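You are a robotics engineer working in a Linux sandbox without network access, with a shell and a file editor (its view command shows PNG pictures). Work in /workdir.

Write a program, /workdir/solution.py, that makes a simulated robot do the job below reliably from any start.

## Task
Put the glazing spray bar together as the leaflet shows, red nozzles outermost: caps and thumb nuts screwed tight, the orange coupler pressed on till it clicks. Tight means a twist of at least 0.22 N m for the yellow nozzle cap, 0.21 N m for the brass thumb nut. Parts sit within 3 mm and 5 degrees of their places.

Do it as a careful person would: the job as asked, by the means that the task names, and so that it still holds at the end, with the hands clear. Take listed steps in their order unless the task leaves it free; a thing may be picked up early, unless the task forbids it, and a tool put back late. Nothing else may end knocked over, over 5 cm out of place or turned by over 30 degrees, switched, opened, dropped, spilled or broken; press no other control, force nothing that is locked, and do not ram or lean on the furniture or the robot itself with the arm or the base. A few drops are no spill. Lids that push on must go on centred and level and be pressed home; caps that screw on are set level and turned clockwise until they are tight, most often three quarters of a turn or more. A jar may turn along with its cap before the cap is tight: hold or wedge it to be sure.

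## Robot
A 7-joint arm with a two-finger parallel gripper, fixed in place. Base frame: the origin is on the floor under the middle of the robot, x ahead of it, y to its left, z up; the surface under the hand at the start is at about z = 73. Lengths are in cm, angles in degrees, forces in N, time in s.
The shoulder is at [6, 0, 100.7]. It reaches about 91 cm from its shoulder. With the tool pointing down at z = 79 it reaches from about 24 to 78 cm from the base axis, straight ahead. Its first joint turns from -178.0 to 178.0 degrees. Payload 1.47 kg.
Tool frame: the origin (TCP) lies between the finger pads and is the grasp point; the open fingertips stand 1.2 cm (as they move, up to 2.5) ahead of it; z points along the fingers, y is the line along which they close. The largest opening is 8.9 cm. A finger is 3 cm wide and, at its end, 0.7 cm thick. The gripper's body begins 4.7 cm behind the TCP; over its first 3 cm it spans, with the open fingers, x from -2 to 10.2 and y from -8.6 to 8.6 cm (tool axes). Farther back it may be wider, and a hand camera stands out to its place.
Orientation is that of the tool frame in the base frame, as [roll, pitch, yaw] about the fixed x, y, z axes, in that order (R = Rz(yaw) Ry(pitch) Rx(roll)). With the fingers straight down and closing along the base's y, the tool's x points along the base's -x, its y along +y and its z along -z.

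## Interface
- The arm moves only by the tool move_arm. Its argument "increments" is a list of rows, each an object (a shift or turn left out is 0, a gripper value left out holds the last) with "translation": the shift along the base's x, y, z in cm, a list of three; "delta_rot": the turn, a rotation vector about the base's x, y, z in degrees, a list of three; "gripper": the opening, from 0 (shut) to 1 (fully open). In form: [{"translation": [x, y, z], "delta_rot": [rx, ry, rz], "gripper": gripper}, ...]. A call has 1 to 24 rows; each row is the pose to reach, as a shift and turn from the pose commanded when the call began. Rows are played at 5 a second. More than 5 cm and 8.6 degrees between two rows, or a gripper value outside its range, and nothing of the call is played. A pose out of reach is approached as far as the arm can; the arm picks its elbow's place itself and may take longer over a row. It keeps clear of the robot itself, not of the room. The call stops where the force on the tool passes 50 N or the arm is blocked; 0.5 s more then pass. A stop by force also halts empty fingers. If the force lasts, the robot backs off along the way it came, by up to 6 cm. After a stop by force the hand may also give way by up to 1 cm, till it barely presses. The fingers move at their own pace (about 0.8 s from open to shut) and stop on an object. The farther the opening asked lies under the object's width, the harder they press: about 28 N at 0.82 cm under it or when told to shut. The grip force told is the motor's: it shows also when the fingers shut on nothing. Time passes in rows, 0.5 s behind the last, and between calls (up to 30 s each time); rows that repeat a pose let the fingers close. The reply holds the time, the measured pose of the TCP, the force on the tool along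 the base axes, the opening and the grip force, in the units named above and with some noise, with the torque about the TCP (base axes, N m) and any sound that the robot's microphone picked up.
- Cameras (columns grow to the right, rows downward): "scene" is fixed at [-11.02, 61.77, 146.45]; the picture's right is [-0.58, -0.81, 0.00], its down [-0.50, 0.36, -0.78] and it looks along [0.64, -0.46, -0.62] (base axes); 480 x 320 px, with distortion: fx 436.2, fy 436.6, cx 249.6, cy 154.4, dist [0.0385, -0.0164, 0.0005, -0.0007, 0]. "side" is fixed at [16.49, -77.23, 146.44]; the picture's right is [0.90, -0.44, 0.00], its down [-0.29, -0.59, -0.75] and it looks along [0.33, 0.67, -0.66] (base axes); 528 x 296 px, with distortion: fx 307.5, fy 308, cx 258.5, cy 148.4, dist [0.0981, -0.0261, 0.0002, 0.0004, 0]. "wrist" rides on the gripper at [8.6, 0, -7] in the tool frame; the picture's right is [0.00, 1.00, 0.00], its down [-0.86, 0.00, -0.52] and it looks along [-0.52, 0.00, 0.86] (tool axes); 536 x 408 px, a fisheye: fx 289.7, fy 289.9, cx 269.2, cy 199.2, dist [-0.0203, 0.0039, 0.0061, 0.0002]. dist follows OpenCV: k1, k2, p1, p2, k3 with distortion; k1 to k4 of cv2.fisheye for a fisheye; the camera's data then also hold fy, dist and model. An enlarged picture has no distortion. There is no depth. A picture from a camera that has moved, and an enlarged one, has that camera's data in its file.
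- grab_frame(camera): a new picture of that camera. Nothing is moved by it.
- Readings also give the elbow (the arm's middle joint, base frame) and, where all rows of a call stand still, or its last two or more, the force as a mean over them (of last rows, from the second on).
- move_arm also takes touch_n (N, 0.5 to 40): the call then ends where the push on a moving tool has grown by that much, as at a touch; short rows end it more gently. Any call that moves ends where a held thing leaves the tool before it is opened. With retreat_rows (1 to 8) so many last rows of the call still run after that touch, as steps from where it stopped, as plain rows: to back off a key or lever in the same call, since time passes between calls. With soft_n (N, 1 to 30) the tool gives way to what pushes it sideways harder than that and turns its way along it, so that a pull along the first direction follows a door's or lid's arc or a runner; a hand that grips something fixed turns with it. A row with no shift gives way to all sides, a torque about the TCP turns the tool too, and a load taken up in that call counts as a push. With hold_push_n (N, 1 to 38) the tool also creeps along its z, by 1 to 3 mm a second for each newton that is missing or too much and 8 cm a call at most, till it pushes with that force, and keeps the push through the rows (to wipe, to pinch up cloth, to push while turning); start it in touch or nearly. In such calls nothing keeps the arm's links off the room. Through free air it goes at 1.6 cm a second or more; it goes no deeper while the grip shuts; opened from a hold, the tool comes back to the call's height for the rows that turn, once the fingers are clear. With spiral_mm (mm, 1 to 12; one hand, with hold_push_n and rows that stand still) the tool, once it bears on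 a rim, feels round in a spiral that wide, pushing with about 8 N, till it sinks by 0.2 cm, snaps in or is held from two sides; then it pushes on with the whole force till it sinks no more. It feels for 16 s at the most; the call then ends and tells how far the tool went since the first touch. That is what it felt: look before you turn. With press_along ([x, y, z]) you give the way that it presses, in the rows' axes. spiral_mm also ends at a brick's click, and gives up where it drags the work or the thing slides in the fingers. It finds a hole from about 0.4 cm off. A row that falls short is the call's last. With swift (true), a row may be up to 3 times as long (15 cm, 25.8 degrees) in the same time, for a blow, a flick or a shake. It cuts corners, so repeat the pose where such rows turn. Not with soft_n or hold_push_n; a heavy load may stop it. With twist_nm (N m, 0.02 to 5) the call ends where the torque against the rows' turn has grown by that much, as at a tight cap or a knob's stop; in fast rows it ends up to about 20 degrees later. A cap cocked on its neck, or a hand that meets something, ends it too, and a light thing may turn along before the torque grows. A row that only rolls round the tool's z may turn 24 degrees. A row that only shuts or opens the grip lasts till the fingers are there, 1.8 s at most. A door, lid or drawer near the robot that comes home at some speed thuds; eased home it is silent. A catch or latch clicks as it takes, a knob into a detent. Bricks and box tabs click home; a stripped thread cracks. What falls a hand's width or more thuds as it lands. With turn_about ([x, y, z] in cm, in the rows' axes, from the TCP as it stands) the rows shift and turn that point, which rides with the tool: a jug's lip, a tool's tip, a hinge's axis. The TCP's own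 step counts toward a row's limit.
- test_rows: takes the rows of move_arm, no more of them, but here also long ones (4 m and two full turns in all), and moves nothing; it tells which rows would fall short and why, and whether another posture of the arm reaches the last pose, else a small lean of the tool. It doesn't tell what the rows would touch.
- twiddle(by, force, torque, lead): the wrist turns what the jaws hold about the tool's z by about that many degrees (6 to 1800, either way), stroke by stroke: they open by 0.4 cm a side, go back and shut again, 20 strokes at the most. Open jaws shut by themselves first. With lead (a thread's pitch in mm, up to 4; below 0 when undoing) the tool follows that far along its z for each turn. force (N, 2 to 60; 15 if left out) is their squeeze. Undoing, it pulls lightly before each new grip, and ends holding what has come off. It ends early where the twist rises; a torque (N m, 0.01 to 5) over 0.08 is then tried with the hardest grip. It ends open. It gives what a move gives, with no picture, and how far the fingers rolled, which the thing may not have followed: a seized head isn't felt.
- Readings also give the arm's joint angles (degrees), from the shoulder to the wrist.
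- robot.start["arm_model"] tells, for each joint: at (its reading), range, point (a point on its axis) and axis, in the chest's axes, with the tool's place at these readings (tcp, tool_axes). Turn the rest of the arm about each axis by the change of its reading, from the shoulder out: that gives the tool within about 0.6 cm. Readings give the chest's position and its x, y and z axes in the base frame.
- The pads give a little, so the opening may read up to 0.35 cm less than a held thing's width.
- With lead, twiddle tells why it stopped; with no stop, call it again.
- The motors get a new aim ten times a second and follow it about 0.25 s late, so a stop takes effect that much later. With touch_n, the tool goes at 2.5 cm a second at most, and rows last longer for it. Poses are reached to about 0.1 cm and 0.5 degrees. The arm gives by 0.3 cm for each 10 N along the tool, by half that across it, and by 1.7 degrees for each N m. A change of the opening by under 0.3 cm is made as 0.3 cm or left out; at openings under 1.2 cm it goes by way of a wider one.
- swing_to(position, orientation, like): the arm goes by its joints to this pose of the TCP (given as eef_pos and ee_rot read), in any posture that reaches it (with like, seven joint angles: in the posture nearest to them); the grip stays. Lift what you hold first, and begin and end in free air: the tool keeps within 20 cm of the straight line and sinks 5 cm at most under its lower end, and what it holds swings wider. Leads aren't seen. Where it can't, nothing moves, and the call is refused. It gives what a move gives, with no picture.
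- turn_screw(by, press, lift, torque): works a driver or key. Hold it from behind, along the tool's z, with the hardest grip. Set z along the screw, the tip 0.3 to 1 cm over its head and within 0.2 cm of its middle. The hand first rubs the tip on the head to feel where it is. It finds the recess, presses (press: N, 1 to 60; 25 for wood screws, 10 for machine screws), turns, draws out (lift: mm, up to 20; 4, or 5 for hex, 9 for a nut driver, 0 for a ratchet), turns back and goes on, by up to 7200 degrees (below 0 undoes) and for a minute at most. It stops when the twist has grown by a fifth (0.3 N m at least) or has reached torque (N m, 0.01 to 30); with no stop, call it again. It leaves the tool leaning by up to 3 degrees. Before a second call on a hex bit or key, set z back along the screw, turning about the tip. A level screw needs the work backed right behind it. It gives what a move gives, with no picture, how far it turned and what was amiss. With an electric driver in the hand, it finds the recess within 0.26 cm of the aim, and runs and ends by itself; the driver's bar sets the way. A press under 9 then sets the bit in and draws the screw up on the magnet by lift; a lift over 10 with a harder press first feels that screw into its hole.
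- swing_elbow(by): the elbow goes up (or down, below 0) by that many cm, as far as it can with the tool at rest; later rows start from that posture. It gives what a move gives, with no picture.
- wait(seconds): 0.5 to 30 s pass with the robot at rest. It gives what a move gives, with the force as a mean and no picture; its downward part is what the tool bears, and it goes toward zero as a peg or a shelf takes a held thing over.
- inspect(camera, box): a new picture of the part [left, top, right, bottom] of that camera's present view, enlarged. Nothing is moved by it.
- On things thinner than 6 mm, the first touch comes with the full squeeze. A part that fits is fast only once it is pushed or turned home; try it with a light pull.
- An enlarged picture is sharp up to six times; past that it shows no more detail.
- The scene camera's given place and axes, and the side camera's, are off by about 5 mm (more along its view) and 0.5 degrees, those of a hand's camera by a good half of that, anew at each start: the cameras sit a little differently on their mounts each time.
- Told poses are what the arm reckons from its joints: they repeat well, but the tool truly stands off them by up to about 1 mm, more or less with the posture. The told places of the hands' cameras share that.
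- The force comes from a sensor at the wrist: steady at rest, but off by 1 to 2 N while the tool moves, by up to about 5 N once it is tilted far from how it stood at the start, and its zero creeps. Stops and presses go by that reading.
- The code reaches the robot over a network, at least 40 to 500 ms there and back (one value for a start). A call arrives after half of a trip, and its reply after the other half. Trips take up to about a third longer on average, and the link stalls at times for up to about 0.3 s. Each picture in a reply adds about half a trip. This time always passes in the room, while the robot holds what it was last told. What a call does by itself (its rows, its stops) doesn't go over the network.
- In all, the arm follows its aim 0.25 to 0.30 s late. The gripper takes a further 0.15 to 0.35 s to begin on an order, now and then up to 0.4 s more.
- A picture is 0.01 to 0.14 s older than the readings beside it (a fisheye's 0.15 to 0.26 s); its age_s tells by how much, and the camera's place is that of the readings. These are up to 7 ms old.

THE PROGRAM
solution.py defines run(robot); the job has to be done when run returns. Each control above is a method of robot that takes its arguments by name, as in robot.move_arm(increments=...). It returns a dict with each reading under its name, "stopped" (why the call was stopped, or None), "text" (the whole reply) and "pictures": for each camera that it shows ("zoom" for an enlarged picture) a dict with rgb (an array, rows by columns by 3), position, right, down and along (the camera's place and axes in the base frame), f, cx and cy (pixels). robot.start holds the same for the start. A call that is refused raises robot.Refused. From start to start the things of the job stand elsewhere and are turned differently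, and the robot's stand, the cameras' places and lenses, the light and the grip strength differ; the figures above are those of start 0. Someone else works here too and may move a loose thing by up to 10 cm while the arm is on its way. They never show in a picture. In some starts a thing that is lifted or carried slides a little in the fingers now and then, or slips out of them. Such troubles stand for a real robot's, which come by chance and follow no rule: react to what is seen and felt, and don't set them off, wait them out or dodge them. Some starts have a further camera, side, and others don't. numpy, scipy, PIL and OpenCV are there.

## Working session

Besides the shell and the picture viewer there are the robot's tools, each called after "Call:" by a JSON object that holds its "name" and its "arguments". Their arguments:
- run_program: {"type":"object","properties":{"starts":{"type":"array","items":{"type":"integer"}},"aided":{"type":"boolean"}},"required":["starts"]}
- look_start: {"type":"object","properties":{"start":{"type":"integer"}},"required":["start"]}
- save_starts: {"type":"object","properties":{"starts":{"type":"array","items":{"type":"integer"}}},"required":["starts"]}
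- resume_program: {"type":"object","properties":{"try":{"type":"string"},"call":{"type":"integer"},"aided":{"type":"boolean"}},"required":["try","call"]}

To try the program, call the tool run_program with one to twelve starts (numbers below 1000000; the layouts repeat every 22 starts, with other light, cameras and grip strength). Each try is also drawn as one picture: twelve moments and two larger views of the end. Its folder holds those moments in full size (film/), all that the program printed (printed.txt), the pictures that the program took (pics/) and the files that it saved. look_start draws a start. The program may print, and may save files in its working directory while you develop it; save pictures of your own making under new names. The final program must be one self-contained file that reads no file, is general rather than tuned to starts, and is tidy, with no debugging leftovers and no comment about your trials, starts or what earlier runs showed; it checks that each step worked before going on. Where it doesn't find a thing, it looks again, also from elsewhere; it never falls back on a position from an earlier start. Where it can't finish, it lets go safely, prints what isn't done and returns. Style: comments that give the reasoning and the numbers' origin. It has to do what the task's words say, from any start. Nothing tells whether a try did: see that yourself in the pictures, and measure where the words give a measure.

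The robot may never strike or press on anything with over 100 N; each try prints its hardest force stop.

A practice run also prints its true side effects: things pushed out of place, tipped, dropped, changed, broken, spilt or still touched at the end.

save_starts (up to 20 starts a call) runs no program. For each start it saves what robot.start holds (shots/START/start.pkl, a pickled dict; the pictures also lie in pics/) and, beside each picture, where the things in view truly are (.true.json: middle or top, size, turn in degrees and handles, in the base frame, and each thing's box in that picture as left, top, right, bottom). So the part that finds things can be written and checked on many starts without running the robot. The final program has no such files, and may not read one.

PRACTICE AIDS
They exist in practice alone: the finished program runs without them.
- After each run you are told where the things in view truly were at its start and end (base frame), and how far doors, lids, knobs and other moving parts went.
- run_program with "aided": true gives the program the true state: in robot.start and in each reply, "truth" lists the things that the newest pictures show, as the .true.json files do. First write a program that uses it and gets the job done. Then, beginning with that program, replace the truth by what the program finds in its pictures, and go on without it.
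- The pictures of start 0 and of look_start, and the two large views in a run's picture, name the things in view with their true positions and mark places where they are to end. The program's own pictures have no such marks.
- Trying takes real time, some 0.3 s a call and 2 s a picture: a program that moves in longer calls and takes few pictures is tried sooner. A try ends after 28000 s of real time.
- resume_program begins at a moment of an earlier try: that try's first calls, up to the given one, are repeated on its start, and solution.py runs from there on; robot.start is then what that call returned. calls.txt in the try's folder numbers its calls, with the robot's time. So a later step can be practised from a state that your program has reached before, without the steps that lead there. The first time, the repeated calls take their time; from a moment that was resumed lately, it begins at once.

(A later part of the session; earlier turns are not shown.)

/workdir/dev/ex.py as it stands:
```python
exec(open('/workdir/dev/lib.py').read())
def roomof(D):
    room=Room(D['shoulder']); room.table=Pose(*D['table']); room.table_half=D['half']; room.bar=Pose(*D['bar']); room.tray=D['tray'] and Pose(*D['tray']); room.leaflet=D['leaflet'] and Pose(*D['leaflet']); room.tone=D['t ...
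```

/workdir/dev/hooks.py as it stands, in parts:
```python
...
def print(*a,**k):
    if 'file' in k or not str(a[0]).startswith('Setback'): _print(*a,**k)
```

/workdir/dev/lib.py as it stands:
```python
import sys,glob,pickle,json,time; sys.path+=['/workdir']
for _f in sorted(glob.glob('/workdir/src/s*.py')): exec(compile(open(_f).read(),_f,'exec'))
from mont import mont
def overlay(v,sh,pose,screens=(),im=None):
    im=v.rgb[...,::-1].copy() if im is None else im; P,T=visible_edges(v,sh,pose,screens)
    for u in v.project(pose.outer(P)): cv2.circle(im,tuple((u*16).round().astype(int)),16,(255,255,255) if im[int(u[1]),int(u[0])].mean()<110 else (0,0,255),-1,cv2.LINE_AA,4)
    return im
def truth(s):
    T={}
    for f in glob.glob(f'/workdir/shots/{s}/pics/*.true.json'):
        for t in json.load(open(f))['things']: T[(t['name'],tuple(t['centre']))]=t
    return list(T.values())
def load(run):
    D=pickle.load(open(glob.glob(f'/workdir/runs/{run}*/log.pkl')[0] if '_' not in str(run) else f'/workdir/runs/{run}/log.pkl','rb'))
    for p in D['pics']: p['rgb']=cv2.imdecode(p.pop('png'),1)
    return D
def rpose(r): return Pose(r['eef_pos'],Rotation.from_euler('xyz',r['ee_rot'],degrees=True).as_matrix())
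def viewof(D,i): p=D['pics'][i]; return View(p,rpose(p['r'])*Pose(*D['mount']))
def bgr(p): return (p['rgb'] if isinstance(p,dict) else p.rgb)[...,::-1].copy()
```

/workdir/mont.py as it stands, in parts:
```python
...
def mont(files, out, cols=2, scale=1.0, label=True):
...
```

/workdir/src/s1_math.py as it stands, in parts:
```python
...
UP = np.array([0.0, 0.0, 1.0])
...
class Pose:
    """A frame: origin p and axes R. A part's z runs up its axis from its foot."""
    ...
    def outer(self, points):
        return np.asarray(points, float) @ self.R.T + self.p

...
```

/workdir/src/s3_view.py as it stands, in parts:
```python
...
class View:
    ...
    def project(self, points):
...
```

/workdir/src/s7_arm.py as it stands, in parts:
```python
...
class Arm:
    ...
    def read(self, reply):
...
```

```bash
cd /workdir && cat src/s8_plan.py
```

```text
# ---------------------------------------------------------------- choosing grasps and places

PAD_HALF = 1.5
# Leaning farther, the camera (32 degrees) or the hand's body (-62) would meet the table.
LEANS = range(-62, 33, 2)
ALL_ROUND = list(product(range(0, 360, 15), (0, -15, 15, -30, 30, -45, -60)))


def backed_off(pose, share=1.0):
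    """The pose from which the hand looks at a part and closes in on it."""
    return pose.shifted(share * (2.5 * UP - 3.0 * pose.axis))


class Grasp:
    """The tool's pose round a part of this width. Unless the part can go straight to its
    seat, it is put down again with the hand at lean_after, from drop cm over the table."""

    def __init__(self, pose, width, merit=0.0, lean_after=None, drop=0.0):
        self.pose, self.width, self.merit = pose, width, merit
        self.lean_after, self.drop = lean_after, drop
        self.opening = width + 1.1 if width else 0.0


def corner_grasp(place, axes, lean, width):
    """The pose of a leaning hand whose pads reach round the point 9 mm over place with
    their lower corners, so that the point is as far from the tip as from the side."""
    side = np.sign(lean)
    corner = place + 0.9 * side * np.tan(np.radians(45 - abs(lean))) * level(heading(axes[:, 0]))
    return Pose(corner - axes @ [PAD_HALF * side, 0, fingertip(width)], axes)


def upright_grasps(part, lean):
    """Along the part's axis, or leaning, which adds reach and needs less room."""
    kind, width = part.kind, 2 * part.kind.girth
    for yaw in range(0, 360, 15):
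        axes = swing(UP, part.pose.axis) @ hand_axes(yaw, lean)
        pose = corner_grasp(part.pose.at(kind.tips), axes, lean, width)
        # With the fingers along the cover's length, the camera sees both of its holes.
        merit = 0.5 * abs(axes[:, 1] @ part.pose.R[:, 1]) if kind is COVER else 0.0
        yield Grasp(pose, width, merit, lean or None)


def turning_grasps(part, rest):
    """Across a toppled part, such that a change of the hand's lean brings it to the tilt rest."""
    kind, pose, width = part.kind, part.pose, 2 * part.kind.radius
    change = pose.tilt - rest
    if pose.tilt > 168:
        ways = [(yaw, side) for yaw in range(0, 360, 30) for side in (1, -1)]
    else:
        ways = [(heading(pose.axis), 1), (heading(pose.axis) + 180, -1)]
    # Where the part meets the pad: along its band, across the pad, and back from the tip.
    low, high = kind.band[0] + 0.15, kind.band[1] - 0.15
    along, x, depth = (a.ravel() for a in np.meshgrid(
        np.linspace(low, high, 5), np.linspace(-1.15, 1.15, 24), np.linspace(0.25, 1.0, 7)))

    def corner_height(lean, tilt):
        sine, cosine = np.sin(np.radians(lean)), np.cos(np.radians(lean))
        return (kind.foot_height(tilt) + along * np.cos(np.radians(tilt))
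                - PAD_HALF * abs(sine) + x * sine - depth * cosine)

    for yaw, side in ways:
        for lean in LEANS[::1 if change > 75 else 3]:
            after = lean - side * change
            if not LEANS[0] <= after <= LEANS[-1]:
                continue
            drop = np.maximum(0.25 - corner_height(after, rest), 0)
            merit = np.minimum(depth, PAD_HALF - np.abs(x)) - drop - 0.1 * np.abs(along - (low + high) / 2)
            # A part that is to stand may fall no more than 3 mm; one that is to lie, 15.
            merit[(corner_height(lean, pose.tilt) < 0.25) | (drop > (0.3 if rest < 60 else 1.5))] = -9
            axes = hand_axes(yaw, lean)
            if kind is COVER:
                # The pads have to stay over its plate.
                ax, _, az = pose.axis @ axes
                merit[(along - PAD_HALF * abs(ax) - x * ax + depth * az < 0.65) | (az > 0)] = -9
            i = merit.argmax()
            if merit[i] > -9:
                tool = Pose(pose.at(along[i]) - axes @ [x[i], 0, fingertip(width) - depth[i]], axes)
                yield Grasp(tool, width, merit[i] - 0.004 * (abs(lean) + abs(after)), after, drop[i])


def pinching_grasps(part):
    """From any side and with any bit of the pads, to fetch a part from a tight place. The pads
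    go just so low that, less a rim of 3 mm, they span what lies between them to within 1.5 mm."""
    skin = part.skin - part.middle
    for yaw, lean in ALL_ROUND:
        axes = hand_axes(yaw, lean)
        x, y, z = (skin @ axes)[np.argsort(skin @ axes[:, 2])].T
        # Squeezed aslant, the part turns in the fingers.
        slant = abs(np.sin(2 * np.radians(angle_between(axes[:, 1], part.pose.axis))))
        for aside in (0.0, -0.6, 0.6, -1.2, 1.2):
            between, well_in = (np.abs(x - aside) < PAD_HALF - rim for rim in (0.0, 0.3))
            spanned = np.maximum.accumulate(y[well_in]) - np.minimum.accumulate(y[well_in])
            depths = z[well_in][spanned > np.ptp(y[between]) - 0.15]
            if len(depths) and np.ptp(y) < FULL_OPENING - 1.5:
                place = [aside, (y.min() + y.max()) / 2, depths[0] + 0.5 - fingertip(np.ptp(y))]
                merit = -0.01 * abs(lean) - 0.2 * abs(aside) - 0.4 * slant * (1 + abs(aside))
                yield Grasp(Pose(part.middle + axes @ place, axes), np.ptp(y), merit, lean)


def pressing_grasps(part):
    """With the shut fingertips on the part's top, to drag it to where the fingers go round it."""
    top = part.skin[part.skin[:, 2] > part.skin[:, 2].max() - 0.03].mean(0)
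    for yaw, lean in ALL_ROUND:
        axes = hand_axes(yaw, lean)
        for x, y in product([PAD_HALF * np.sign(lean)] if lean else (0.0, -1.1, 1.1), (0.0, -0.4, 0.4)):
            pose = Pose(top - axes @ [x, y, fingertip(0)], axes)
            yield Grasp(pose, 0.0, -0.01 * abs(lean) - 0.2 * abs(x) - 0.5 * abs(y))


class Planner:
    """Picks, among possible poses of the hand, those that the arm reaches with room to spare."""

    def __init__(self, arm):
        self.arm, self.room, self.kinematics = arm, arm.room, arm.kinematics
        self.setbacks, self.failed = 0, []

    def whim(self, angle):
        """A cost that grows with each setback and points another way, so that no choice is made twice."""
        return 0.12 * min(self.setbacks, 4) * (1 + np.cos(np.radians(angle - 137.5 * self.setbacks)))

    def leeway(self, pose, outline, solids, need=0.0):
        """The least gap on the way in to this pose, up to 1.2 cm; -1 if it isn't over need."""
        gap = 1.2 if pose.outer(outline)[:, 2].min() > self.room.z + 0.1 else -1.0
        for share in (0, 0.25, 0.55, 1):
            if gap > need:
                gap = min(gap, distances(backed_off(pose, share).outer(outline), solids).min())
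        for share in (1, 0):
            joints = self.kinematics.solve(backed_off(pose, share)) if gap > need else None
            gap = -1.0 if joints is None else min(gap, self.arm.links_gap(joints))
        return gap if gap > need else -1.0

    def effort(self, pose):
        """A small cost for rolling the hand far, and for ending near the wrist's limit."""
        roll = self.kinematics.roll(pose)
        return (0.0015 * abs(roll - self.kinematics.roll(self.arm.pose)) + 0.001 * max(abs(roll) - 120, 0)
                + self.whim(pose.yaw))

    def best_grasp(self, grasps, part, need):
        """The roomiest and easiest of these grasps that isn't like one that has failed."""
        solids = [solid for solid in self.room.solids([part]) if distances(part.middle[None], [solid]) < 22]
        best = -9.0, None
        for grasp in grasps:
            merit = grasp.merit - self.effort(grasp.pose)
            if merit + 1.2 < best[0] or any(np.linalg.norm(pose.p - grasp.pose.p) < 1.5
                                            and turn_between(pose, grasp.pose) < 35 for pose in self.failed):
                continue
            # Where it is tight, the fingers open less wide.
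            for narrower in (0.0, 0.55) if grasp.width else (0.0,):
                opening = grasp.opening - narrower
                gap = self.leeway(grasp.pose, hand_points(opening), solids, need)
                if gap > need and gap + merit - narrower > best[0]:
                    best = gap + merit - narrower, copy(grasp)
                    best[1].opening = opening
                if gap > 0.1:
                    break
        return best[1]

    def gaining_grasp(self, part, need=0.1):
        """A grasp with which the part goes to its seat, or is put down more upright."""
        if part.pose.tilt < 30:
            return self.best_grasp(upright_grasps(part, 0), part, need)
        for rest in part.kind.rests:
            if rest < part.pose.tilt - 25:
                grasp = self.best_grasp(turning_grasps(part, rest), part, need)
                if grasp:
                    return grasp
        return None

    def fetching_grasp(self, part, need=0.1):
        """A grasp that just moves the part, as it lies, to where there is more room."""
        if part.pose.tilt < 30:
            families = [chain(*(upright_grasps(part, lean) for lean in leans))
                        for leans in ((-12, 12), (-20, 20), (-28, 28), (-38, 32), (-48,), (-58,))]
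        else:
            families = [turning_grasps(part, part.pose.tilt)]
        families.append(pinching_grasps(part))
        return next(filter(None, (self.best_grasp(family, part, need) for family in families)), None)

    def grasp(self, part, need=0.1):
        return self.gaining_grasp(part, need) or self.fetching_grasp(part, need)

    def pressing_grasp(self, part):
        """A grasp to drag the part with, unless it may be standing in a hole."""
        if part.pose.tilt < 30 and self.room.support(part.middle):
            return None
        return self.best_grasp(pressing_grasps(part), part, 0.1)

    def drag(self, part):
        """The level shift that takes the pressed part into the open and keeps the hand clear."""
        solids, hand = self.room.solids([part]), self.arm.pose.outer(hand_points(0))
        # A part that lies on something doesn't count that as in its way.
        skin = part.skin[part.skin[:, 2] > part.skin[:, 2].min() + 0.6][::4]

        def merit(shift):
            gaps = [min(distances(skin + share * shift, solids).min(), 2.0)
                    + 3 * min(distances(hand + share * shift, solids).min(), 0.3) for share in (0.2, 0.5, 1)]
            return sum(gaps) - 9 * (not self.room.on_table(part.middle + shift, 4))

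        return max((4.0 * level(angle) for angle in range(0, 360, 15)), key=merit)

    def viewpoint(self, point, roll=None):
        """A pose from which the camera has a close and steep view of the point."""
        solids, outline = self.room.solids(), self.arm.outline(self.arm.opening)
        bearing = self.kinematics.bearing(point)
        roll = self.kinematics.roll(self.arm.pose) if roll is None else roll
        # What going farther off and leaning cost, as degrees that the hand's roll is off the wish.
        distances_off, leans = {8: 0, 13: 75, 20: 200}, {0: 0, -20: 60, 20: 90, -38: 100}
        for distance, lean, turned in sorted(product(distances_off, leans, range(-150, 151, 30)), key=lambda way: (
                distances_off[way[0]] + leans[way[1]] + abs(way[2] - roll))):
            axes = hand_axes(bearing + turned, lean)
            pose = Pose(point - axes @ [2, 0, distance], axes)
            joints = self.kinematics.solve(pose) if self.arm.sees(point, pose) else None
            if joints is not None and self.arm.gap(joints, outline, solids) > 2:
                return pose
        raise NoWay("no place to look from")

    def free_spots(self, near):
        """Bare places on the table within easy reach: the roomiest and nearest first."""
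        room = self.room
        x, y = room.table_half - 9
        spots = room.table.outer(lattice((-x, x), (-y, y), (0, 0), 3.0))
        reach = np.linalg.norm((spots - room.shoulder)[:, :2], axis=1)
        spots = spots[(reach > 38) & (reach < 62)]
        gaps = distances(spots + UP, room.solids())
        merit = np.minimum(gaps, 8) - 0.05 * np.linalg.norm(spots - near, axis=1)
        kept = []
        for i in np.argsort(5 * self.whim(9 * spots[:, 0] + 7 * spots[:, 1]) - merit):
            if gaps[i] > 3 and all(across(spots[i], spot) > 6 for spot in kept):
                kept.append(spots[i])
        return kept[:12]

    def put_down(self, lean, drop):
        """The tool's pose that sets the held part on the table, ready for its next grasp."""
        arm, kind = self.arm, self.arm.held.kind
        solids, outline, second_best = self.room.solids(), hand_points(arm.opening + 1.1), None
        for spot in self.free_spots(arm.pose.p):
            poses = []
            for yaw in range(0, 360, 20):
                part = Pose(np.zeros(3), hand_axes(yaw, lean)) * arm.hold
                shift = spot - part.at(kind.height / 2)
                shift[2] = spot[2] + drop + kind.foot_height(part.tilt) - part.p[2]
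                pose = Pose(shift, hand_axes(yaw, lean))
                # A fingertip that would be the lowest thing lets the part fall that much farther.
                poses.append(pose.shifted(UP * max(0, spot[2] + 0.2 - pose.outer(outline)[:, 2].min())))
            for pose in sorted(poses, key=self.effort):
                if self.leeway(pose, outline, solids, 1.0) > 0:
                    second_best = second_best or pose
                    if self.gaining_grasp(Part(kind, pose * arm.hold)):
                        return pose
        if not second_best:
            raise Setback("no free place on the table")
        return second_best

    def free_rolls(self, point, opening):
        """The longest run of rolls in which the hand, fingers down at point, is clear."""
        bearing, runs = self.kinematics.bearing(point), [[]]
        for roll in range(-135, 136, 15):
            pose = Pose(point, hand_axes(bearing + roll))
            if self.leeway(pose, hand_points(opening), self.room.tall_solids(), 0.8) > 0:
                runs[-1].append(roll)
            else:
                runs.append([])
        run = max(runs, key=len)
        if len(run) < 3:
            raise Setback("no room for the hand at the bar")
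        return run
```

```bash
cd /workdir && for s in 45 49 50 52; do echo == $s; grep -E 'TESTDROP|SETBACK|DRAG|choose|CHECK|GAVE|grabbed|mount' runs/024_start$s/log.txt | cut -c1-170 | awk '{k=$0; if(k==p){n++}else{if(n)print "   x" n; n=0; print}; p=k}' | head -48; done
```

```text
== 45
mount [8.91, -0.03, -7.4] z 73.051
 choose white filter [51.31, 23.63, 1.57] 0 tilt 168 yaw 120 w 3.1 o 4.2 after 12 m 0.00 0.6s
 grabbed white filter hold [1.38, -0.01, 4.68] tool [68.99 -37.15 77.74 t168.2 y120] after 12 drop 0.0 w 3.04
 choose white filter [40.55, 16.73, 1.6] 1 tilt 179 yaw 120 w 3.1 o 4.2 after None m 0.00 0.1s
 choose white filter [40.47, 16.72, 1.57] 0 tilt 180 yaw 120 w 3.1 o 4.2 after None m 0.00 0.0s
 grabbed white filter hold [0.03, -0.01, 4.52] tool [61.06 -26.57 77.48 t179.7 y120] after None drop 0.0 w 3.04
TESTDROP white filter [3.09, 3.99, 14.31]
SETBACK test drop
CHECK white filter False m 0.206 None None
 choose white filter [58.01, 43.46, 1.55] 90 None 34.3s
SETBACK no white filter was found that could be picked up
CHECK white filter False m 0.206 None None
 choose white filter [58.01, 43.36, 1.63] 89 None 31.8s
SETBACK no white filter was found that could be picked up
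CHECK white filter False m 0.218 None None
 choose white filter [58.04, 43.46, 1.55] 90 None 34.6s
SETBACK the white filter isn't where it was
CHECK white filter False m 0.198 None None
 choose white filter [58.02, 43.46, 1.55] 90 None 35.2s
SETBACK no white filter was found that could be picked up
CHECK white filter False m 0.213 None None
 choose white filter [57.95, 43.31, 1.7] 89 None 38.4s
SETBACK the white filter isn't where it was
CHECK white filter False m 0.207 None None
 choose white filter [58.03, 43.45, 1.58] 90 None 36.5s
SETBACK the white filter isn't where it was
CHECK white filter False m 0.2 None None
 choose white filter [58.03, 43.49, 1.48] 90 None 33.2s
SETBACK no white filter was found that could be picked up
CHECK white filter False m 0.205 None None
 choose white filter [58.02, 43.51, 1.55] 90 None 35.4s
SETBACK no white filter was found that could be picked up
CHECK white filter False m 0.195 None None
 choose white filter [58.04, 43.46, 1.63] 89 None 36.8s
SETBACK the white filter isn't where it was
CHECK white filter False m 0.2 None None
 choose white filter [58.04, 43.42, 1.61] 90 None 37.4s
SETBACK no white filter was found that could be picked up
CHECK white filter False m 0.198 None None
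 choose white filter [58.03, 43.48, 1.59] 90 None 36.3s
SETBACK the white filter isn't where it was
CHECK white filter False m 0.205 None None
 choose white filter [58.03, 43.47, 1.56] 90 None 33.6s
SETBACK the white filter isn't where it was
GAVE UP white filter
 choose cover [42.62, 6.08, 1.62] 1 tilt 179 yaw 15 w 4.1 o 5.2 after None m 0.49 0.0s
 grabbed cover hold [0.04, 0.0, 3.15] tool [50.60 -29.54 76.10 t179.5 y15] after None drop 0.0 w 4.06
TESTDROP cover [2.23, -2.95, 14.21]
== 49
mount [8.31, -0.24, -6.82] z 73.041
 choose white filter [-11.09, 20.28, 1.57] 0 tilt 180 yaw 90 w 3.1 o 4.2 after None m 0.00 0.0s
 grabbed white filter hold [0.02, 0.0, 4.6] tool [28.68 -29.51 77.47 t179.8 y90] after None drop 0.0 w 3.08
TESTDROP white filter [6.33, -2.08, 14.68]
SETBACK test drop
CHECK white filter False m 0.278 None None
 choose white filter [9.06, -4.24, 1.58] 0 tilt 180 yaw 0 w 3.1 o 4.2 after None m 0.00 0.0s
 grabbed white filter hold [0.04, 0.0, 4.55] tool [53.23 -9.38 77.48 t179.9 y0] after None drop 0.0 w 3.04
CHECK white filter True m 0.681 [-0.03, 0.01, -0.1] 0.225
 choose cover [-26.93, -2.06, 1.61] 0 tilt 180 yaw -30 w 4.1 o 5.2 after None m 0.50 0.0s
 grabbed cover hold [0.04, -0.0, 3.14] tool [51.01 -45.37 76.07 t179.7 y-30] after None drop 0.0 w 4.12
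TESTDROP cover [3.18, -3.49, 13.59]
SETBACK test drop
CHECK cover False m 0.399 None None
 choose cover [5.0, -5.47, 1.44] 158 tilt 150 yaw -150 w 6.7 o 7.8 after -30 m -0.51 0.4s
 choose cover [4.8, -5.54, 1.66] 157 tilt 150 yaw -150 w 6.4 o 7.5 after -30 m -0.67 0.4s
 grabbed cover hold [0.84, -0.33, 1.22] tool [56.37 -12.91 76.89 t150.0 y-150] after -30 drop 0.0 w 5.24
 choose cover [-26.86, 15.57, 1.7] 155 tilt 180 yaw -120 w 5.4 o 6.5 after 0 m -0.05 0.1s
 choose cover [-26.16, 15.31, 1.59] 0 tilt 180 yaw -45 w 4.1 o 5.2 after None m 0.49 0.0s
 choose cover [-26.16, 15.28, 1.61] 0 tilt 180 yaw -45 w 4.1 o 5.2 after None m 0.49 0.0s
 grabbed cover hold [-0.02, -0.0, 3.16] tool [33.67 -44.58 76.07 t179.6 y-45] after None drop 0.0 w 4.08
TESTDROP cover [2.35, 0.68, 13.4]
SETBACK test drop
CHECK cover False m 0.405 None None
SETBACK no cover was found that could be picked up
CHECK cover False m 0.419 None None
SETBACK no cover was found that could be picked up
CHECK cover False m 0.403 None None
SETBACK no cover was found that could be picked up
CHECK cover False m 0.394 None None
SETBACK no cover was found that could be picked up
CHECK cover False m 0.391 None None
SETBACK no cover was found that could be picked up
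CHECK cover False m 0.354 None None
SETBACK no cover was found that could be picked up
CHECK cover False m 0.369 None None
SETBACK no cover was found that could be picked up
CHECK cover False m 0.411 None None
SETBACK no cover was found that could be picked up
CHECK cover False m 0.374 None None
SETBACK no cover was found that could be picked up
CHECK cover False m 0.389 None None
SETBACK no cover was found that could be picked up
CHECK cover False m 0.388 None None
SETBACK no cover was found that could be picked up
GAVE UP cover
== 50
mount [8.4, -0.11, -6.85] z 73.25
 choose white filter [-22.76, -4.23, 1.62] 0 tilt 180 yaw 180 w 3.1 o 4.2 after None m 0.00 0.0s
 grabbed white filter hold [-0.01, 0.0, 4.53] tool [57.51 -39.19 77.73 t179.5 y180] after None drop 0.0 w 3.08
TESTDROP white filter [5.45, -4.4, 14.89]
SETBACK test drop
CHECK white filter False m 0.241 None None
 choose white filter [4.78, -18.88, 1.7] 179 tilt 165 yaw -105 w 3.1 o 4.2 after 15 m -0.41 1.6s
 grabbed white filter hold [-1.59, 0.01, 1.21] tool [72.72 -14.05 77.41 t165.0 y-105] after 15 drop 0.0 w 3.08
 choose white filter [-10.21, -4.78, 1.64] 180 tilt 150 yaw -90 w 3.1 o 4.2 after -61 m 0.46 0.1s
 choose white filter [-10.2, -4.79, 1.68] 179 tilt 150 yaw -90 w 3.1 o 4.2 after -60 m 0.46 0.1s
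 grabbed white filter hold [-1.13, 0.02, 0.44] tool [58.55 -27.85 76.45 t150.0 y-90] after -60.423 drop 0.027 w 3.04
 choose white filter [-13.15, -4.83, 1.55] 89 tilt 152 yaw 40 w 3.1 o 4.2 after -61 m 0.47 0.0s
 choose white filter [-13.07, -4.77, 1.41] 90 tilt 150 yaw 41 w 3.1 o 4.2 after -60 m 0.46 0.0s
 grabbed white filter hold [-1.87, -0.01, 2.93] tool [59.46 -28.63 76.25 t150.0 y41] after -60.075 drop 0.0 w 3.04
 choose white filter [-13.12, -4.89, 1.67] 1 tilt 179 yaw -0 w 3.1 o 4.2 after None m 0.00 0.0s
 choose white filter [-13.06, -4.84, 1.62] 0 tilt 180 yaw 0 w 3.1 o 4.2 after None m 0.00 0.0s
 grabbed white filter hold [-0.05, 0.0, 4.56] tool [58.49 -29.50 77.73 t179.8 y0] after None drop 0.0 w 3.08
CHECK white filter True m 0.679 [-0.01, -0.08, -0.08] 0.517
 choose cover [-9.36, -19.62, 1.72] 0 tilt 168 yaw 15 w 4.1 o 5.2 after -12 m 0.49 0.4s
 grabbed cover hold [-1.1, 0.0, 3.14] tool [73.77 -26.27 76.66 t167.7 y15] after -12 drop 0.0 w 4.06
 choose cover [-10.05, -7.68, 1.64] 1 tilt 179 yaw 30 w 4.1 o 5.2 after None m 0.50 0.0s
 choose cover [-10.04, -7.66, 1.68] 0 tilt 180 yaw 30 w 4.1 o 5.2 after None m 0.50 0.0s
 grabbed cover hold [-0.05, -0.01, 3.14] tool [61.42 -26.60 76.35 t179.7 y30] after None drop 0.0 w 4.17
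TESTDROP cover [-0.09, -3.98, 13.32]
SETBACK test drop
CHECK cover False m 0.337 None None
 choose cover [6.61, -7.44, 1.8] 146 tilt 165 yaw -165 w 6.8 o 7.9 after -15 m -0.35 0.4s
 choose cover [6.53, -7.35, 1.83] 148 tilt 165 yaw -165 w 6.7 o 7.8 after -15 m -0.35 0.3s
SETBACK the fingers missed the cover
CHECK cover False m 0.335 None None
 choose cover [6.53, -7.38, 1.74] 149 tilt 180 yaw 120 w 0.0 o 0.0 after None m -0.22 0.8s
 DRAGGED cover [56.60 -10.64 81.51 t180.0 y120] to [4.49, -9.58, 1.74]
 choose cover [7.4, -7.68, 3.84] 123 tilt 180 yaw 105 w 0.0 o 0.0 after None m -0.00 0.3s
 DRAGGED cover [56.94 -6.90 83.35 t180.0 y105] to [4.53, -8.56, 3.84]
 choose cover [7.85, -8.04, 2.1] 112 tilt 180 yaw 105 w 0.0 o 0.0 after None m -0.00 0.2s
 DRAGGED cover [62.72 -8.25 80.88 t180.0 y105] to [4.99, -8.93, 2.1]
 choose cover [7.09, -8.14, 1.68] 137 tilt 165 yaw -30 w 4.7 o 5.8 after -15 m -0.55 0.3s
 choose cover [7.02, -8.16, 1.71] 137 tilt 165 yaw -30 w 4.7 o 5.8 after -15 m -0.55 0.4s
SETBACK the fingers missed the cover
CHECK cover False m 0.336 None None
 choose cover [6.13, -4.83, 8.58] 109 tilt 180 yaw -120 w 0.0 o 0.0 after None m -0.00 0.2s
 choose cover [8.06, -9.06, 2.08] 113 tilt 180 yaw -120 w 0.0 o 0.0 after None m -0.00 0.3s
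 DRAGGED cover [63.64 -8.05 80.86 t180.0 y-120] to [5.52, -10.66, 2.08]
 choose cover [8.16, -9.62, 1.63] 136 tilt 180 yaw 150 w 5.4 o 6.5 after 0 m -0.76 0.4s
 choose cover [8.21, -9.54, 1.77] 135 tilt 180 yaw 150 w 5.3 o 6.4 after 0 m -0.76 0.4s
 grabbed cover hold [-0.44, 1.19, -0.16] tool [63.98 -7.25 75.99 t180.0 y150] after 0 drop 0.0 w 4.64
 choose cover [-16.34, 0.83, 1.76] 134 tilt 180 yaw -120 w 5.3 o 6.4 after 0 m -0.40 0.2s
 choose cover [-16.71, 0.09, 1.76] 134 tilt 180 yaw -120 w 4.9 o 6.0 after 0 m -0.40 0.2s
== 52
mount [8.58, 0.09, -7.24] z 73.06
 choose white filter [6.79, 27.37, 1.59] 0 tilt 180 yaw 120 w 3.1 o 4.2 after None m 0.00 0.1s
 grabbed white filter hold [-0.01, -0.0, 4.51] tool [55.01 -22.57 77.51 t179.7 y120] after None drop 0.0 w 3.05
TESTDROP white filter [-0.62, 3.79, 14.72]
SETBACK test drop
CHECK white filter False m 0.228 None None
SETBACK no white filter was found that could be picked up
CHECK white filter False m 0.232 None None
SETBACK no white filter was found that could be picked up
CHECK white filter False m 0.21 None None
SETBACK the white filter isn't where it was
CHECK white filter False m 0.222 None None
SETBACK no white filter was found that could be picked up
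CHECK white filter False m 0.207 None None
SETBACK no white filter was found that could be picked up
CHECK white filter False m 0.218 None None
SETBACK the white filter isn't where it was
CHECK white filter False m 0.197 None None
SETBACK no white filter was found that could be picked up
CHECK white filter False m 0.22 None None
SETBACK no white filter was found that could be picked up
CHECK white filter False m 0.209 None None
SETBACK the white filter isn't where it was
CHECK white filter False m 0.206 None None
SETBACK the white filter isn't where it was
CHECK white filter False m 0.207 None None
 choose white filter [0.88, 3.69, 7.64] 90 tilt 150 yaw 61 w 3.1 o 4.2 after -60 m 0.46 0.1s
 choose white filter [0.87, 3.76, 7.62] 90 tilt 150 yaw 62 w 3.1 o 4.2 after -60 m 0.46 0.1s
 grabbed white filter hold [-1.79, -0.0, 2.94] tool [63.97 1.49 82.27 t150.0 y62] after -60.113 drop 0.0 w 3.05
 choose white filter [12.21, 30.58, 1.64] 1 tilt 179 yaw -120 w 3.1 o 4.2 after None m 0.00 0.1s
 choose white filter [12.18, 30.49, 1.59] 0 tilt 180 yaw -120 w 3.1 o 4.2 after None m 0.00 0.1s
 grabbed white filter hold [-0.01, -0.0, 4.53] tool [49.32 -25.13 77.51 t179.8 y-120] after None drop 0.0 w 3.05
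CHECK white filter True m 0.618 [0.02, -0.04, -0.02] 0.462
 choose cover [10.13, 16.35, 1.63] 0 tilt 180 yaw -75 w 4.1 o 5.2 after None m 0.50 0.1s
 grabbed cover hold [-0.02, -0.0, 3.07] tool [52.81 -11.27 76.11 t179.9 y-75] after None drop 0.0 w 4.12
TESTDROP cover [7.93, -1.15, 14.13]
SETBACK test drop
CHECK cover False m 0.272 None None
 choose cover [6.3, -7.63, 2.18] 7 tilt 173 yaw 15 w 4.1 o 5.2 after None m 0.46 0.0s
 grabbed cover hold [-0.0, -0.0, 3.06] tool [58.93 12.19 76.65 t173.2 y15] after None drop 0.0 w 4.12
SETBACK the cover is stuck
CHECK cover False m 0.285 None None
 choose cover [6.56, -7.4, 2.16] 6 tilt 180 yaw 120 w 0.0 o 0.0 after None m -0.00 0.2s
 DRAGGED cover [59.04 11.99 79.35 t180.0 y120] to [9.52, -7.87, 2.16]
 choose cover [6.95, -7.61, 1.64] 0 tilt 180 yaw 105 w 4.1 o 5.2 after None m 0.22 0.0s
 choose cover [6.95, -7.55, 1.59] 0 tilt 180 yaw 105 w 4.1 o 5.2 after None m 0.22 0.0s
 grabbed cover hold [-0.01, -0.0, 3.15] tool [58.44 12.17 76.08 t179.8 y105] after None drop 0.0 w 4.15
TESTDROP cover [2.27, -4.79, 13.01]
```

```bash
cd /workdir && for s in 45 50 52; do echo == $s; grep -E 'TESTDROP|SETBACK|DRAG|choose|GAVE|grabbed|^bar' runs/024_start$s/log.txt | cut -c1-150 | awk 'f; /TESTDROP cover/{c++; if(c=='$([ $s = 52 ] && echo 2 || echo 1)')f=1}' | awk '{k=$0; if(k==p){n++}else{if(n)print "   x" n; n=0; print}; p=k}' | tail -$([ $s = 50 ] && echo 45 || echo 22); done; grep -n -i 'force\|blocked' runs/024_start52/log.txt | grep -i stop | head
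```

```text
== 45
 DRAGGED cover [69.93 -13.06 83.33 t180.0 y-90] to [22.3, 22.56, 4.93]
 choose cover [25.2, 27.88, 1.38] 35 None 0.9s
SETBACK no cover was found that could be picked up
bar [41.19 12.47 73.05 t0.0 y-85]
 choose cover [35.93, 13.08, 2.07] 112 tilt 180 yaw 45 w 0.0 o 0.0 after None m -0.00 0.1s
 DRAGGED cover [57.14 -21.67 80.64 t180.0 y45] to [33.1, 14.08, 2.07]
 choose cover [31.38, 15.24, 1.53] 0 tilt 180 yaw 45 w 0.0 o 0.0 after None m -0.00 0.1s
 DRAGGED cover [58.86 -17.61 78.67 t180.0 y45] to [29.68, 12.76, 1.53]
 choose cover [29.63, 12.83, 1.61] 1 tilt 180 yaw 45 w 0.0 o 0.0 after None m -0.00 0.1s
 DRAGGED cover [56.32 -16.06 78.75 t180.0 y45] to [26.8, 13.84, 1.61]
 choose cover [26.15, 14.09, 1.58] 1 tilt 180 yaw 30 w 0.0 o 0.0 after None m -0.00 0.1s
 DRAGGED cover [57.30 -12.49 78.72 t180.0 y30] to [23.67, 15.79, 1.58]
 choose cover [23.35, 16.15, 1.56] 0 tilt 180 yaw 15 w 0.0 o 0.0 after None m -0.00 0.1s
 DRAGGED cover [59.13 -9.54 78.70 t180.0 y15] to [22.06, 18.85, 1.56]
 choose cover [21.82, 19.43, 1.61] 1 tilt 180 yaw 45 w 0.0 o 0.0 after None m -0.00 0.1s
 DRAGGED cover [62.28 -7.77 78.75 t180.0 y45] to [19.88, 21.71, 1.61]
 choose cover [20.21, 21.34, 1.58] 1 tilt 180 yaw 45 w 0.0 o 0.0 after None m -0.00 0.2s
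 DRAGGED cover [64.07 -6.01 78.73 t180.0 y45] to [17.39, 22.35, 1.58]
 choose cover [18.96, 21.72, 1.6] 1 tilt 179 yaw 60 w 4.1 o 5.2 after None m 0.50 0.0s
 choose cover [18.98, 21.73, 1.61] 1 tilt 179 yaw 60 w 4.1 o 5.2 after None m 0.50 0.0s
SETBACK the fingers met something on their way to the cover
GAVE UP cover
== 50
 choose cover [-6.71, -11.84, 1.68] 136 tilt 180 yaw 0 w 4.8 o 5.9 after 0 m -0.40 0.1s
 choose cover [-7.43, -11.89, 1.66] 136 tilt 180 yaw 0 w 4.8 o 5.9 after 0 m -0.40 0.1s
 choose cover [-7.47, -11.95, 1.7] 136 tilt 180 yaw 0 w 4.8 o 5.9 after 0 m -0.40 0.1s
 grabbed cover hold [-0.08, -1.18, -0.09] tool [61.34 -26.54 76.12 t180.0 y0] after 0 drop 0.0 w 4.64
 choose cover [-6.7, -11.89, 1.71] 136 tilt 180 yaw 0 w 4.8 o 5.9 after 0 m -0.40 0.1s
 choose cover [-7.41, -11.95, 1.63] 136 tilt 180 yaw 0 w 4.8 o 5.9 after 0 m -0.40 0.1s
 choose cover [-7.45, -12.04, 1.69] 136 tilt 180 yaw 0 w 4.8 o 5.9 after 0 m -0.40 0.1s
 grabbed cover hold [-0.1, -1.17, -0.0] tool [61.44 -26.54 76.11 t180.0 y0] after 0 drop 0.0 w 4.64
 choose cover [-6.67, -11.92, 1.68] 136 tilt 180 yaw 0 w 4.8 o 5.9 after 0 m -0.40 0.1s
 choose cover [-7.39, -11.99, 1.64] 136 tilt 180 yaw 0 w 4.8 o 5.9 after 0 m -0.40 0.2s
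 choose cover [-7.45, -12.08, 1.7] 136 tilt 180 yaw 0 w 4.8 o 5.9 after 0 m -0.40 0.1s
 grabbed cover hold [-0.08, -1.18, 0.02] tool [61.47 -26.55 76.12 t180.0 y0] after 0 drop 0.0 w 4.6
SETBACK the cover slipped out of the fingers
bar [50.86 -17.94 73.25 t0.0 y80]
 choose cover [-18.61, -14.36, 1.66] 0 tilt 180 yaw 165 w 4.1 o 5.2 after None m 0.37 0.0s
 grabbed cover hold [-0.03, -0.0, 3.09] tool [61.80 -38.74 76.33 t179.7 y165] after None drop 0.0 w 4.1
TESTDROP cover [6.55, -2.54, 12.35]
SETBACK test drop
bar [50.86 -17.94 73.25 t0.0 y80]
 choose cover [6.14, -8.3, 2.13] 10 tilt 170 yaw -75 w 4.1 o 5.2 after None m 0.49 0.0s
 choose cover [6.09, -8.35, 2.23] 10 tilt 170 yaw -75 w 4.1 o 5.2 after None m 0.49 0.0s
 grabbed cover hold [-0.05, -0.01, 3.06] tool [60.11 -13.13 76.88 t169.8 y-75] after None drop 0.0 w 4.1
SETBACK the cover is stuck
bar [50.86 -17.94 73.25 t0.0 y80]
 choose cover [6.08, -8.11, 1.69] 0 tilt 180 yaw 45 w 0.0 o 0.0 after None m -0.00 0.1s
 choose cover [6.1, -8.13, 1.65] 0 tilt 180 yaw 45 w 0.0 o 0.0 after None m -0.00 0.1s
 DRAGGED cover [59.93 -13.35 78.99 t180.0 y45] to [7.36, -10.85, 1.65]
 choose cover [7.77, -11.58, 1.64] 0 tilt 180 yaw 90 w 4.1 o 5.2 after None m 0.45 0.0s
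SETBACK the cover slipped out of the fingers
bar [50.86 -17.94 73.25 t0.0 y80]
 choose cover [7.71, -11.67, 1.63] 0 tilt 180 yaw -150 w 0.0 o 0.0 after None m -0.00 0.2s
 DRAGGED cover [63.69 -12.35 78.97 t180.0 y-150] to [8.23, -14.62, 1.63]
 choose cover [8.38, -15.46, 1.65] 0 tilt 180 yaw -120 w 4.1 o 5.2 after None m 0.28 0.1s
 grabbed cover hold [0.05, -0.01, 3.16] tool [67.53 -12.35 76.32 t179.7 y-120] after None drop 0.0 w 4.13
TESTDROP cover [5.96, -0.3, 14.11]
SETBACK test drop
bar [50.86 -17.94 73.25 t0.0 y80]
SETBACK the cover isn't where it was
bar [50.86 -17.94 73.25 t0.0 y80]
SETBACK the cover isn't where it was
bar [50.86 -17.94 73.25 t0.0 y80]
SETBACK the cover isn't where it was
bar [50.86 -17.94 73.25 t0.0 y80]
SETBACK the cover isn't where it was
GAVE UP cover
== 52
SETBACK no cover was found that could be picked up
bar [64.58 3.94 73.06 t0.0 y174]
SETBACK no cover was found that could be picked up
bar [64.58 3.94 73.06 t0.0 y174]
SETBACK no cover was found that could be picked up
bar [64.58 3.94 73.06 t0.0 y174]
SETBACK no cover was found that could be picked up
bar [64.58 3.94 73.06 t0.0 y174]
 choose cover [-0.38, 0.1, 7.83] 0 tilt 180 yaw -0 w 4.1 o 5.2 after None m 0.50 0.0s
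SETBACK the cover isn't where it was
bar [64.58 3.94 73.06 t0.0 y174]
SETBACK no cover was found that could be picked up
bar [64.58 3.94 73.06 t0.0 y174]
SETBACK no cover was found that could be picked up
bar [64.58 3.94 73.06 t0.0 y174]
SETBACK no cover was found that could be picked up
bar [64.58 3.94 73.06 t0.0 y174]
 choose cover [6.1, 0.44, 2.25] 105 tilt 180 yaw 165 w 4.3 o 5.4 after 0 m -0.22 2.4s
SETBACK the arm was stopped on its way
bar [64.58 3.94 73.06 t0.0 y174]
SETBACK no cover was found that could be picked up
GAVE UP cover
21:   #28 move_arm {'touch_n': 2} [46.77, 24.65, 75.55] w 2.0 gf 0.1 F [-0.3, -0.3, 0.0] Tz 0.0 STOP stopped in row 10: the force on the tool changed by as much as was asked; the commanded pose now lies on the row's line, as far along as the tool got
718:   #684 move_arm {'touch_n': 3} [64.55, 4.01, 82.76] w 3.05 gf 27.6 F [0.3, -0.2, -2.3] Tz 0.01 STOP stopped in row 10: the force on the tool changed by as much as was asked; the commanded pose now lies on the row's line, as far along as the tool got
798:   #758 move_arm {'touch_n': 6} [58.92, 12.19, 80.95] w 4.12 gf 27.2 F [-0.8, -0.2, -2.2] Tz 0.02 STOP stopped in row 9: the force on the tool changed by as much as was asked; the commanded pose now lies on the row's line, as far along as the tool got
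801:   #759 move_arm {'touch_n': 6} [58.86, 12.2, 81.13] w 4.12 gf 27.8 F [-1.7, -0.3, -3.0] Tz -0.03 STOP stopped in row 4: the force on the tool changed by as much as was asked; the commanded pose now lies on the row's line, as far along as the tool got
855:   #811 move_arm {'touch_n': 3} [59.08, 12.08, 79.47] w 0.0 gf 20.3 F [-1.0, -0.6, 0.1] Tz 0.0 STOP stopped in row 11: the force on the tool changed by as much as was asked; the commanded pose now lies on the row's line, as far along as the tool got
1355:   #1289 swing_to  [61.23, 5.39, 85.2] w 5.47 gf 0.1 F [0.7, 1.0, -3.4] Tz -0.02 STOP the force on the tool passed its limit at 57 N (the readings are from after the stop); the commanded pose is now the measured one
```

```bash
cd /workdir && cat dev/spy.py | head -30; grep -n 'F \[' runs/024_start52/log.txt | head -3; grep -n '   #' runs/024_start52/log.txt | sed -n '100,103p'
```

```text
import pickle,time
LOG=open('log.txt','w'); PICS=[]; TAG=['']
def say(*a):
    print(*[np.round(x,2).tolist() if isinstance(x,np.ndarray) else round(float(x),3) if isinstance(x,(float,np.floating)) else (f'[{x.p[0]:.2f} {x.p[1]:.2f} {x.p[2]:.2f} t{x.tilt:.1f} y{x.yaw:.0f}]' if isinstance(x,Pose) else x) for x in a],file=LOG,flush=True)
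class Spy:
    def __init__(s,robot): s.r=robot; s.start=robot.start; s.Refused=robot.Refused; s.n=0; s.last=robot.start
    def fix(s):
        if 'wrist' not in s.start.get('pictures',{}): s.start=dict(s.start,pictures=s.r.grab_frame(camera='wrist')['pictures'])
        return s
    def __getattr__(s,name):
        def f(**k):
            try: r=getattr(s.r,name)(**k)
            except s.Refused as e: say('   REFUSED',name,str(e)[:200]); raise
            s.n+=1
            if name in('inspect','grab_frame'):
                for p in r['pictures'].values(): PICS.append(dict(p,tag=TAG[0],call=s.n,r={k:v for k,v in s.last.items() if k in('eef_pos','ee_rot','grip_width','joint angles')}))
                say(f'   #{s.n} pic {len(PICS)-1}'); return r
            s.last=r
            if name!='wait': say(f'   #{s.n} {name}',{a:b for a,b in k.items() if a not in('increments','position','orientation','like','turn_about')} or '',r['eef_pos'],'w',r['grip_width'],'gf',r['grip_force'],'F',r['force'],'Tz',r['wrist_torque'][2],*(['STOP',r['stopped']] if r['stopped'] else []),*[l for l in r['text'].split('\n') if any(w in l for w in('sound','heard','click','thud','crack'))])
            return r
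        return f
def dump(**k):
    for p in PICS:
        if 'rgb' in p: p['png']=cv2.imencode('.png',p.pop('rgb'))[1]
    pickle.dump(dict(k,pics=PICS),open('log.pkl','wb'))
1:   #1 swing_to  [41.51, 43.38, 108.98] w 8.88 gf 0.0 F [-0.1, 0.0, 0.1] Tz -0.01
3:   #4 swing_to  [48.36, 24.05, 108.95] w 8.88 gf 0.0 F [0.1, 0.0, 0.2] Tz 0.0
5:   #7 swing_to  [48.42, -3.86, 108.97] w 8.88 gf 0.0 F [0.0, -0.1, -0.1] Tz -0.01
137:   #142 swing_to  [40.78, -12.89, 104.02] w 8.88 gf 0.2 F [-0.1, 0.0, -0.3] Tz 0.0
138:   #144 pic 40
139:   #145 swing_to  [40.47, -40.72, 104.06] w 8.88 gf 0.0 F [-0.2, 0.1, 0.1] Tz -0.01
140:   #147 pic 41
```

```bash
cd /workdir && ls runs/024_start49/film | tail -3; cat > tmp/c.py <<'E'
exec(open('/workdir/dev/ex.py').read())
ims=[]
for run in ('024_start49','024_start50','024_start52'):
    D=load(run); ix=[i for i,p in enumerate(D['pics']) if p['tag']=='measure_bar'][-2]
    jx=[i for i,p in enumerate(D['pics']) if p['tag']=='look_at'][-1]
    bar=Pose(*D['bar'])
    sw=[i for i,p in enumerate(D['pics']) if p['tag']=='sweep'][-8:]
    k=min(sw,key=lambda i:np.linalg.norm(viewof(D,i).project(bar.p+5*UP)-[268,200]))
    v=viewof(D,k); u=v.project(bar.p+5*UP).astype(int); im=bgr(v); x0,y0=np.clip(u-90,0,[536-180,408-180]); 
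    ims+= [cv2.resize(im[y0:y0+180,x0:x0+180],(536,536),interpolation=cv2.INTER_CUBIC),bgr(D['pics'][ix]),bgr(D['pics'][jx])]; print(run,k,ix,jx)
mont(ims,'tmp/m.png',3,0.7)
E
python3 tmp/c.py
```

```text
09_954s.png
10_1185s.png
11_1318s.pngTraceback (most recent call last):
  File "/workdir/tmp/c.py", line 5, in <module>
    jx=[i for i,p in enumerate(D['pics']) if p['tag']=='look_at'][-1]
       ~~~~~~~~~~~~~~~~~~~~~~~~~~~~~~~~~~~~~~~~~~~~~~~~~~~~~~~~~~^^^^
IndexError: list index out of range
```

View /workdir/tmp/m.png

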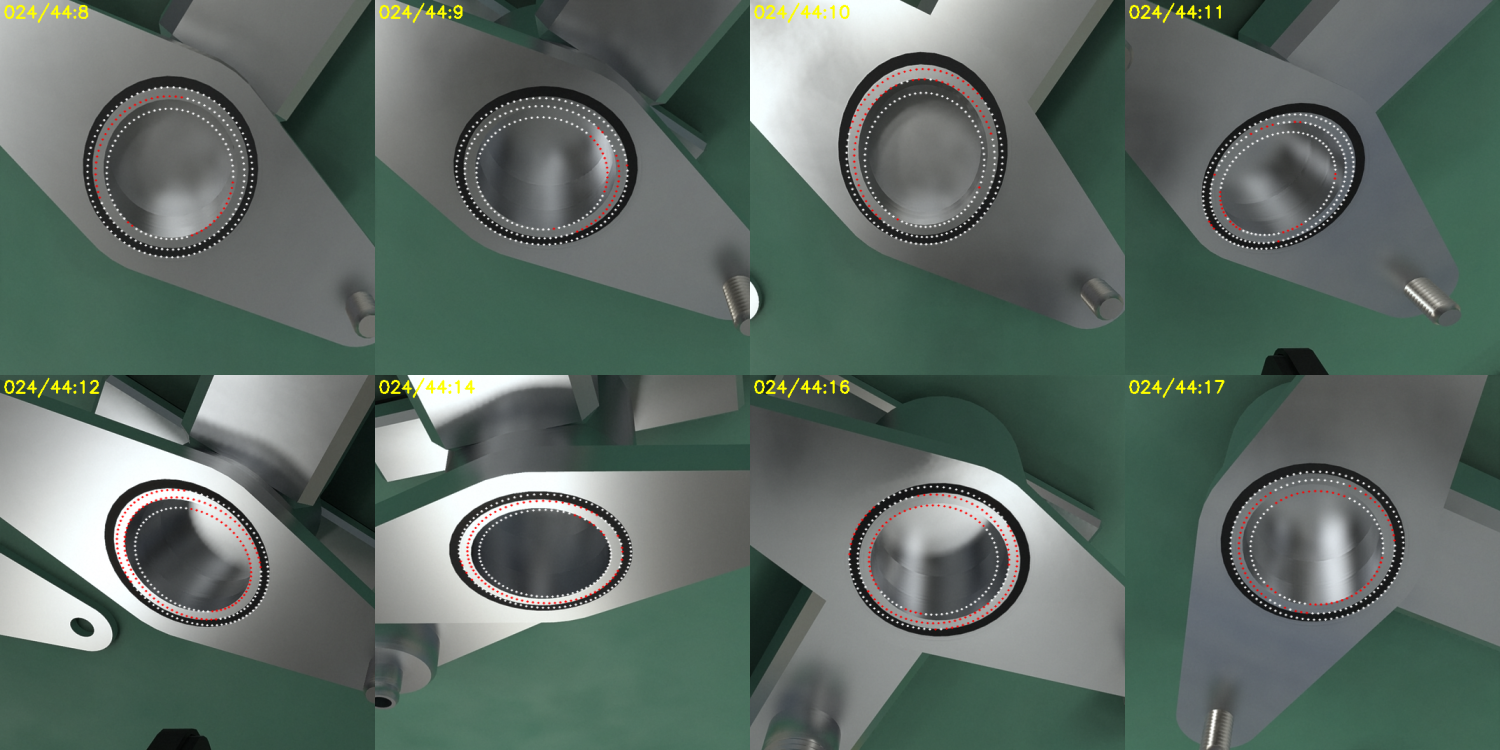

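```bash
cd /workdir && cat > tmp/c.py <<'E'
exec(open('/workdir/dev/ex.py').read())
ims=[]
for run in ('024_start49','024_start50','024_start52'):
    D=load(run); ix=[i for i,p in enumerate(D['pics']) if p['tag']=='measure_bar'][-2]
    bar=Pose(*D['bar'])
    sw=[i for i,p in enumerate(D['pics']) if p['tag']=='sweep'][-8:]
    ks=sorted(sw,key=lambda i:np.linalg.norm(viewof(D,i).project(bar.p+5*UP)-[268,200]))[:2]
    for k in ks:
        v=viewof(D,k); u=v.project(bar.outer([3,0,5])).astype(int); im=bgr(v); x0,y0=np.clip(u-90,0,[536-180,408-180]); 
        ims+= [cv2.resize(im[y0:y0+180,x0:x0+180],(536,536),interpolation=cv2.INTER_CUBIC)]
    ims+=[bgr(D['pics'][ix])]; print(run,ks,ix)
mont(ims,'tmp/m.png',3,0.6)
E
python3 tmp/c.py
```

```text
024_start49 [] 234
024_start50 [] 298
024_start52 [] 399
```

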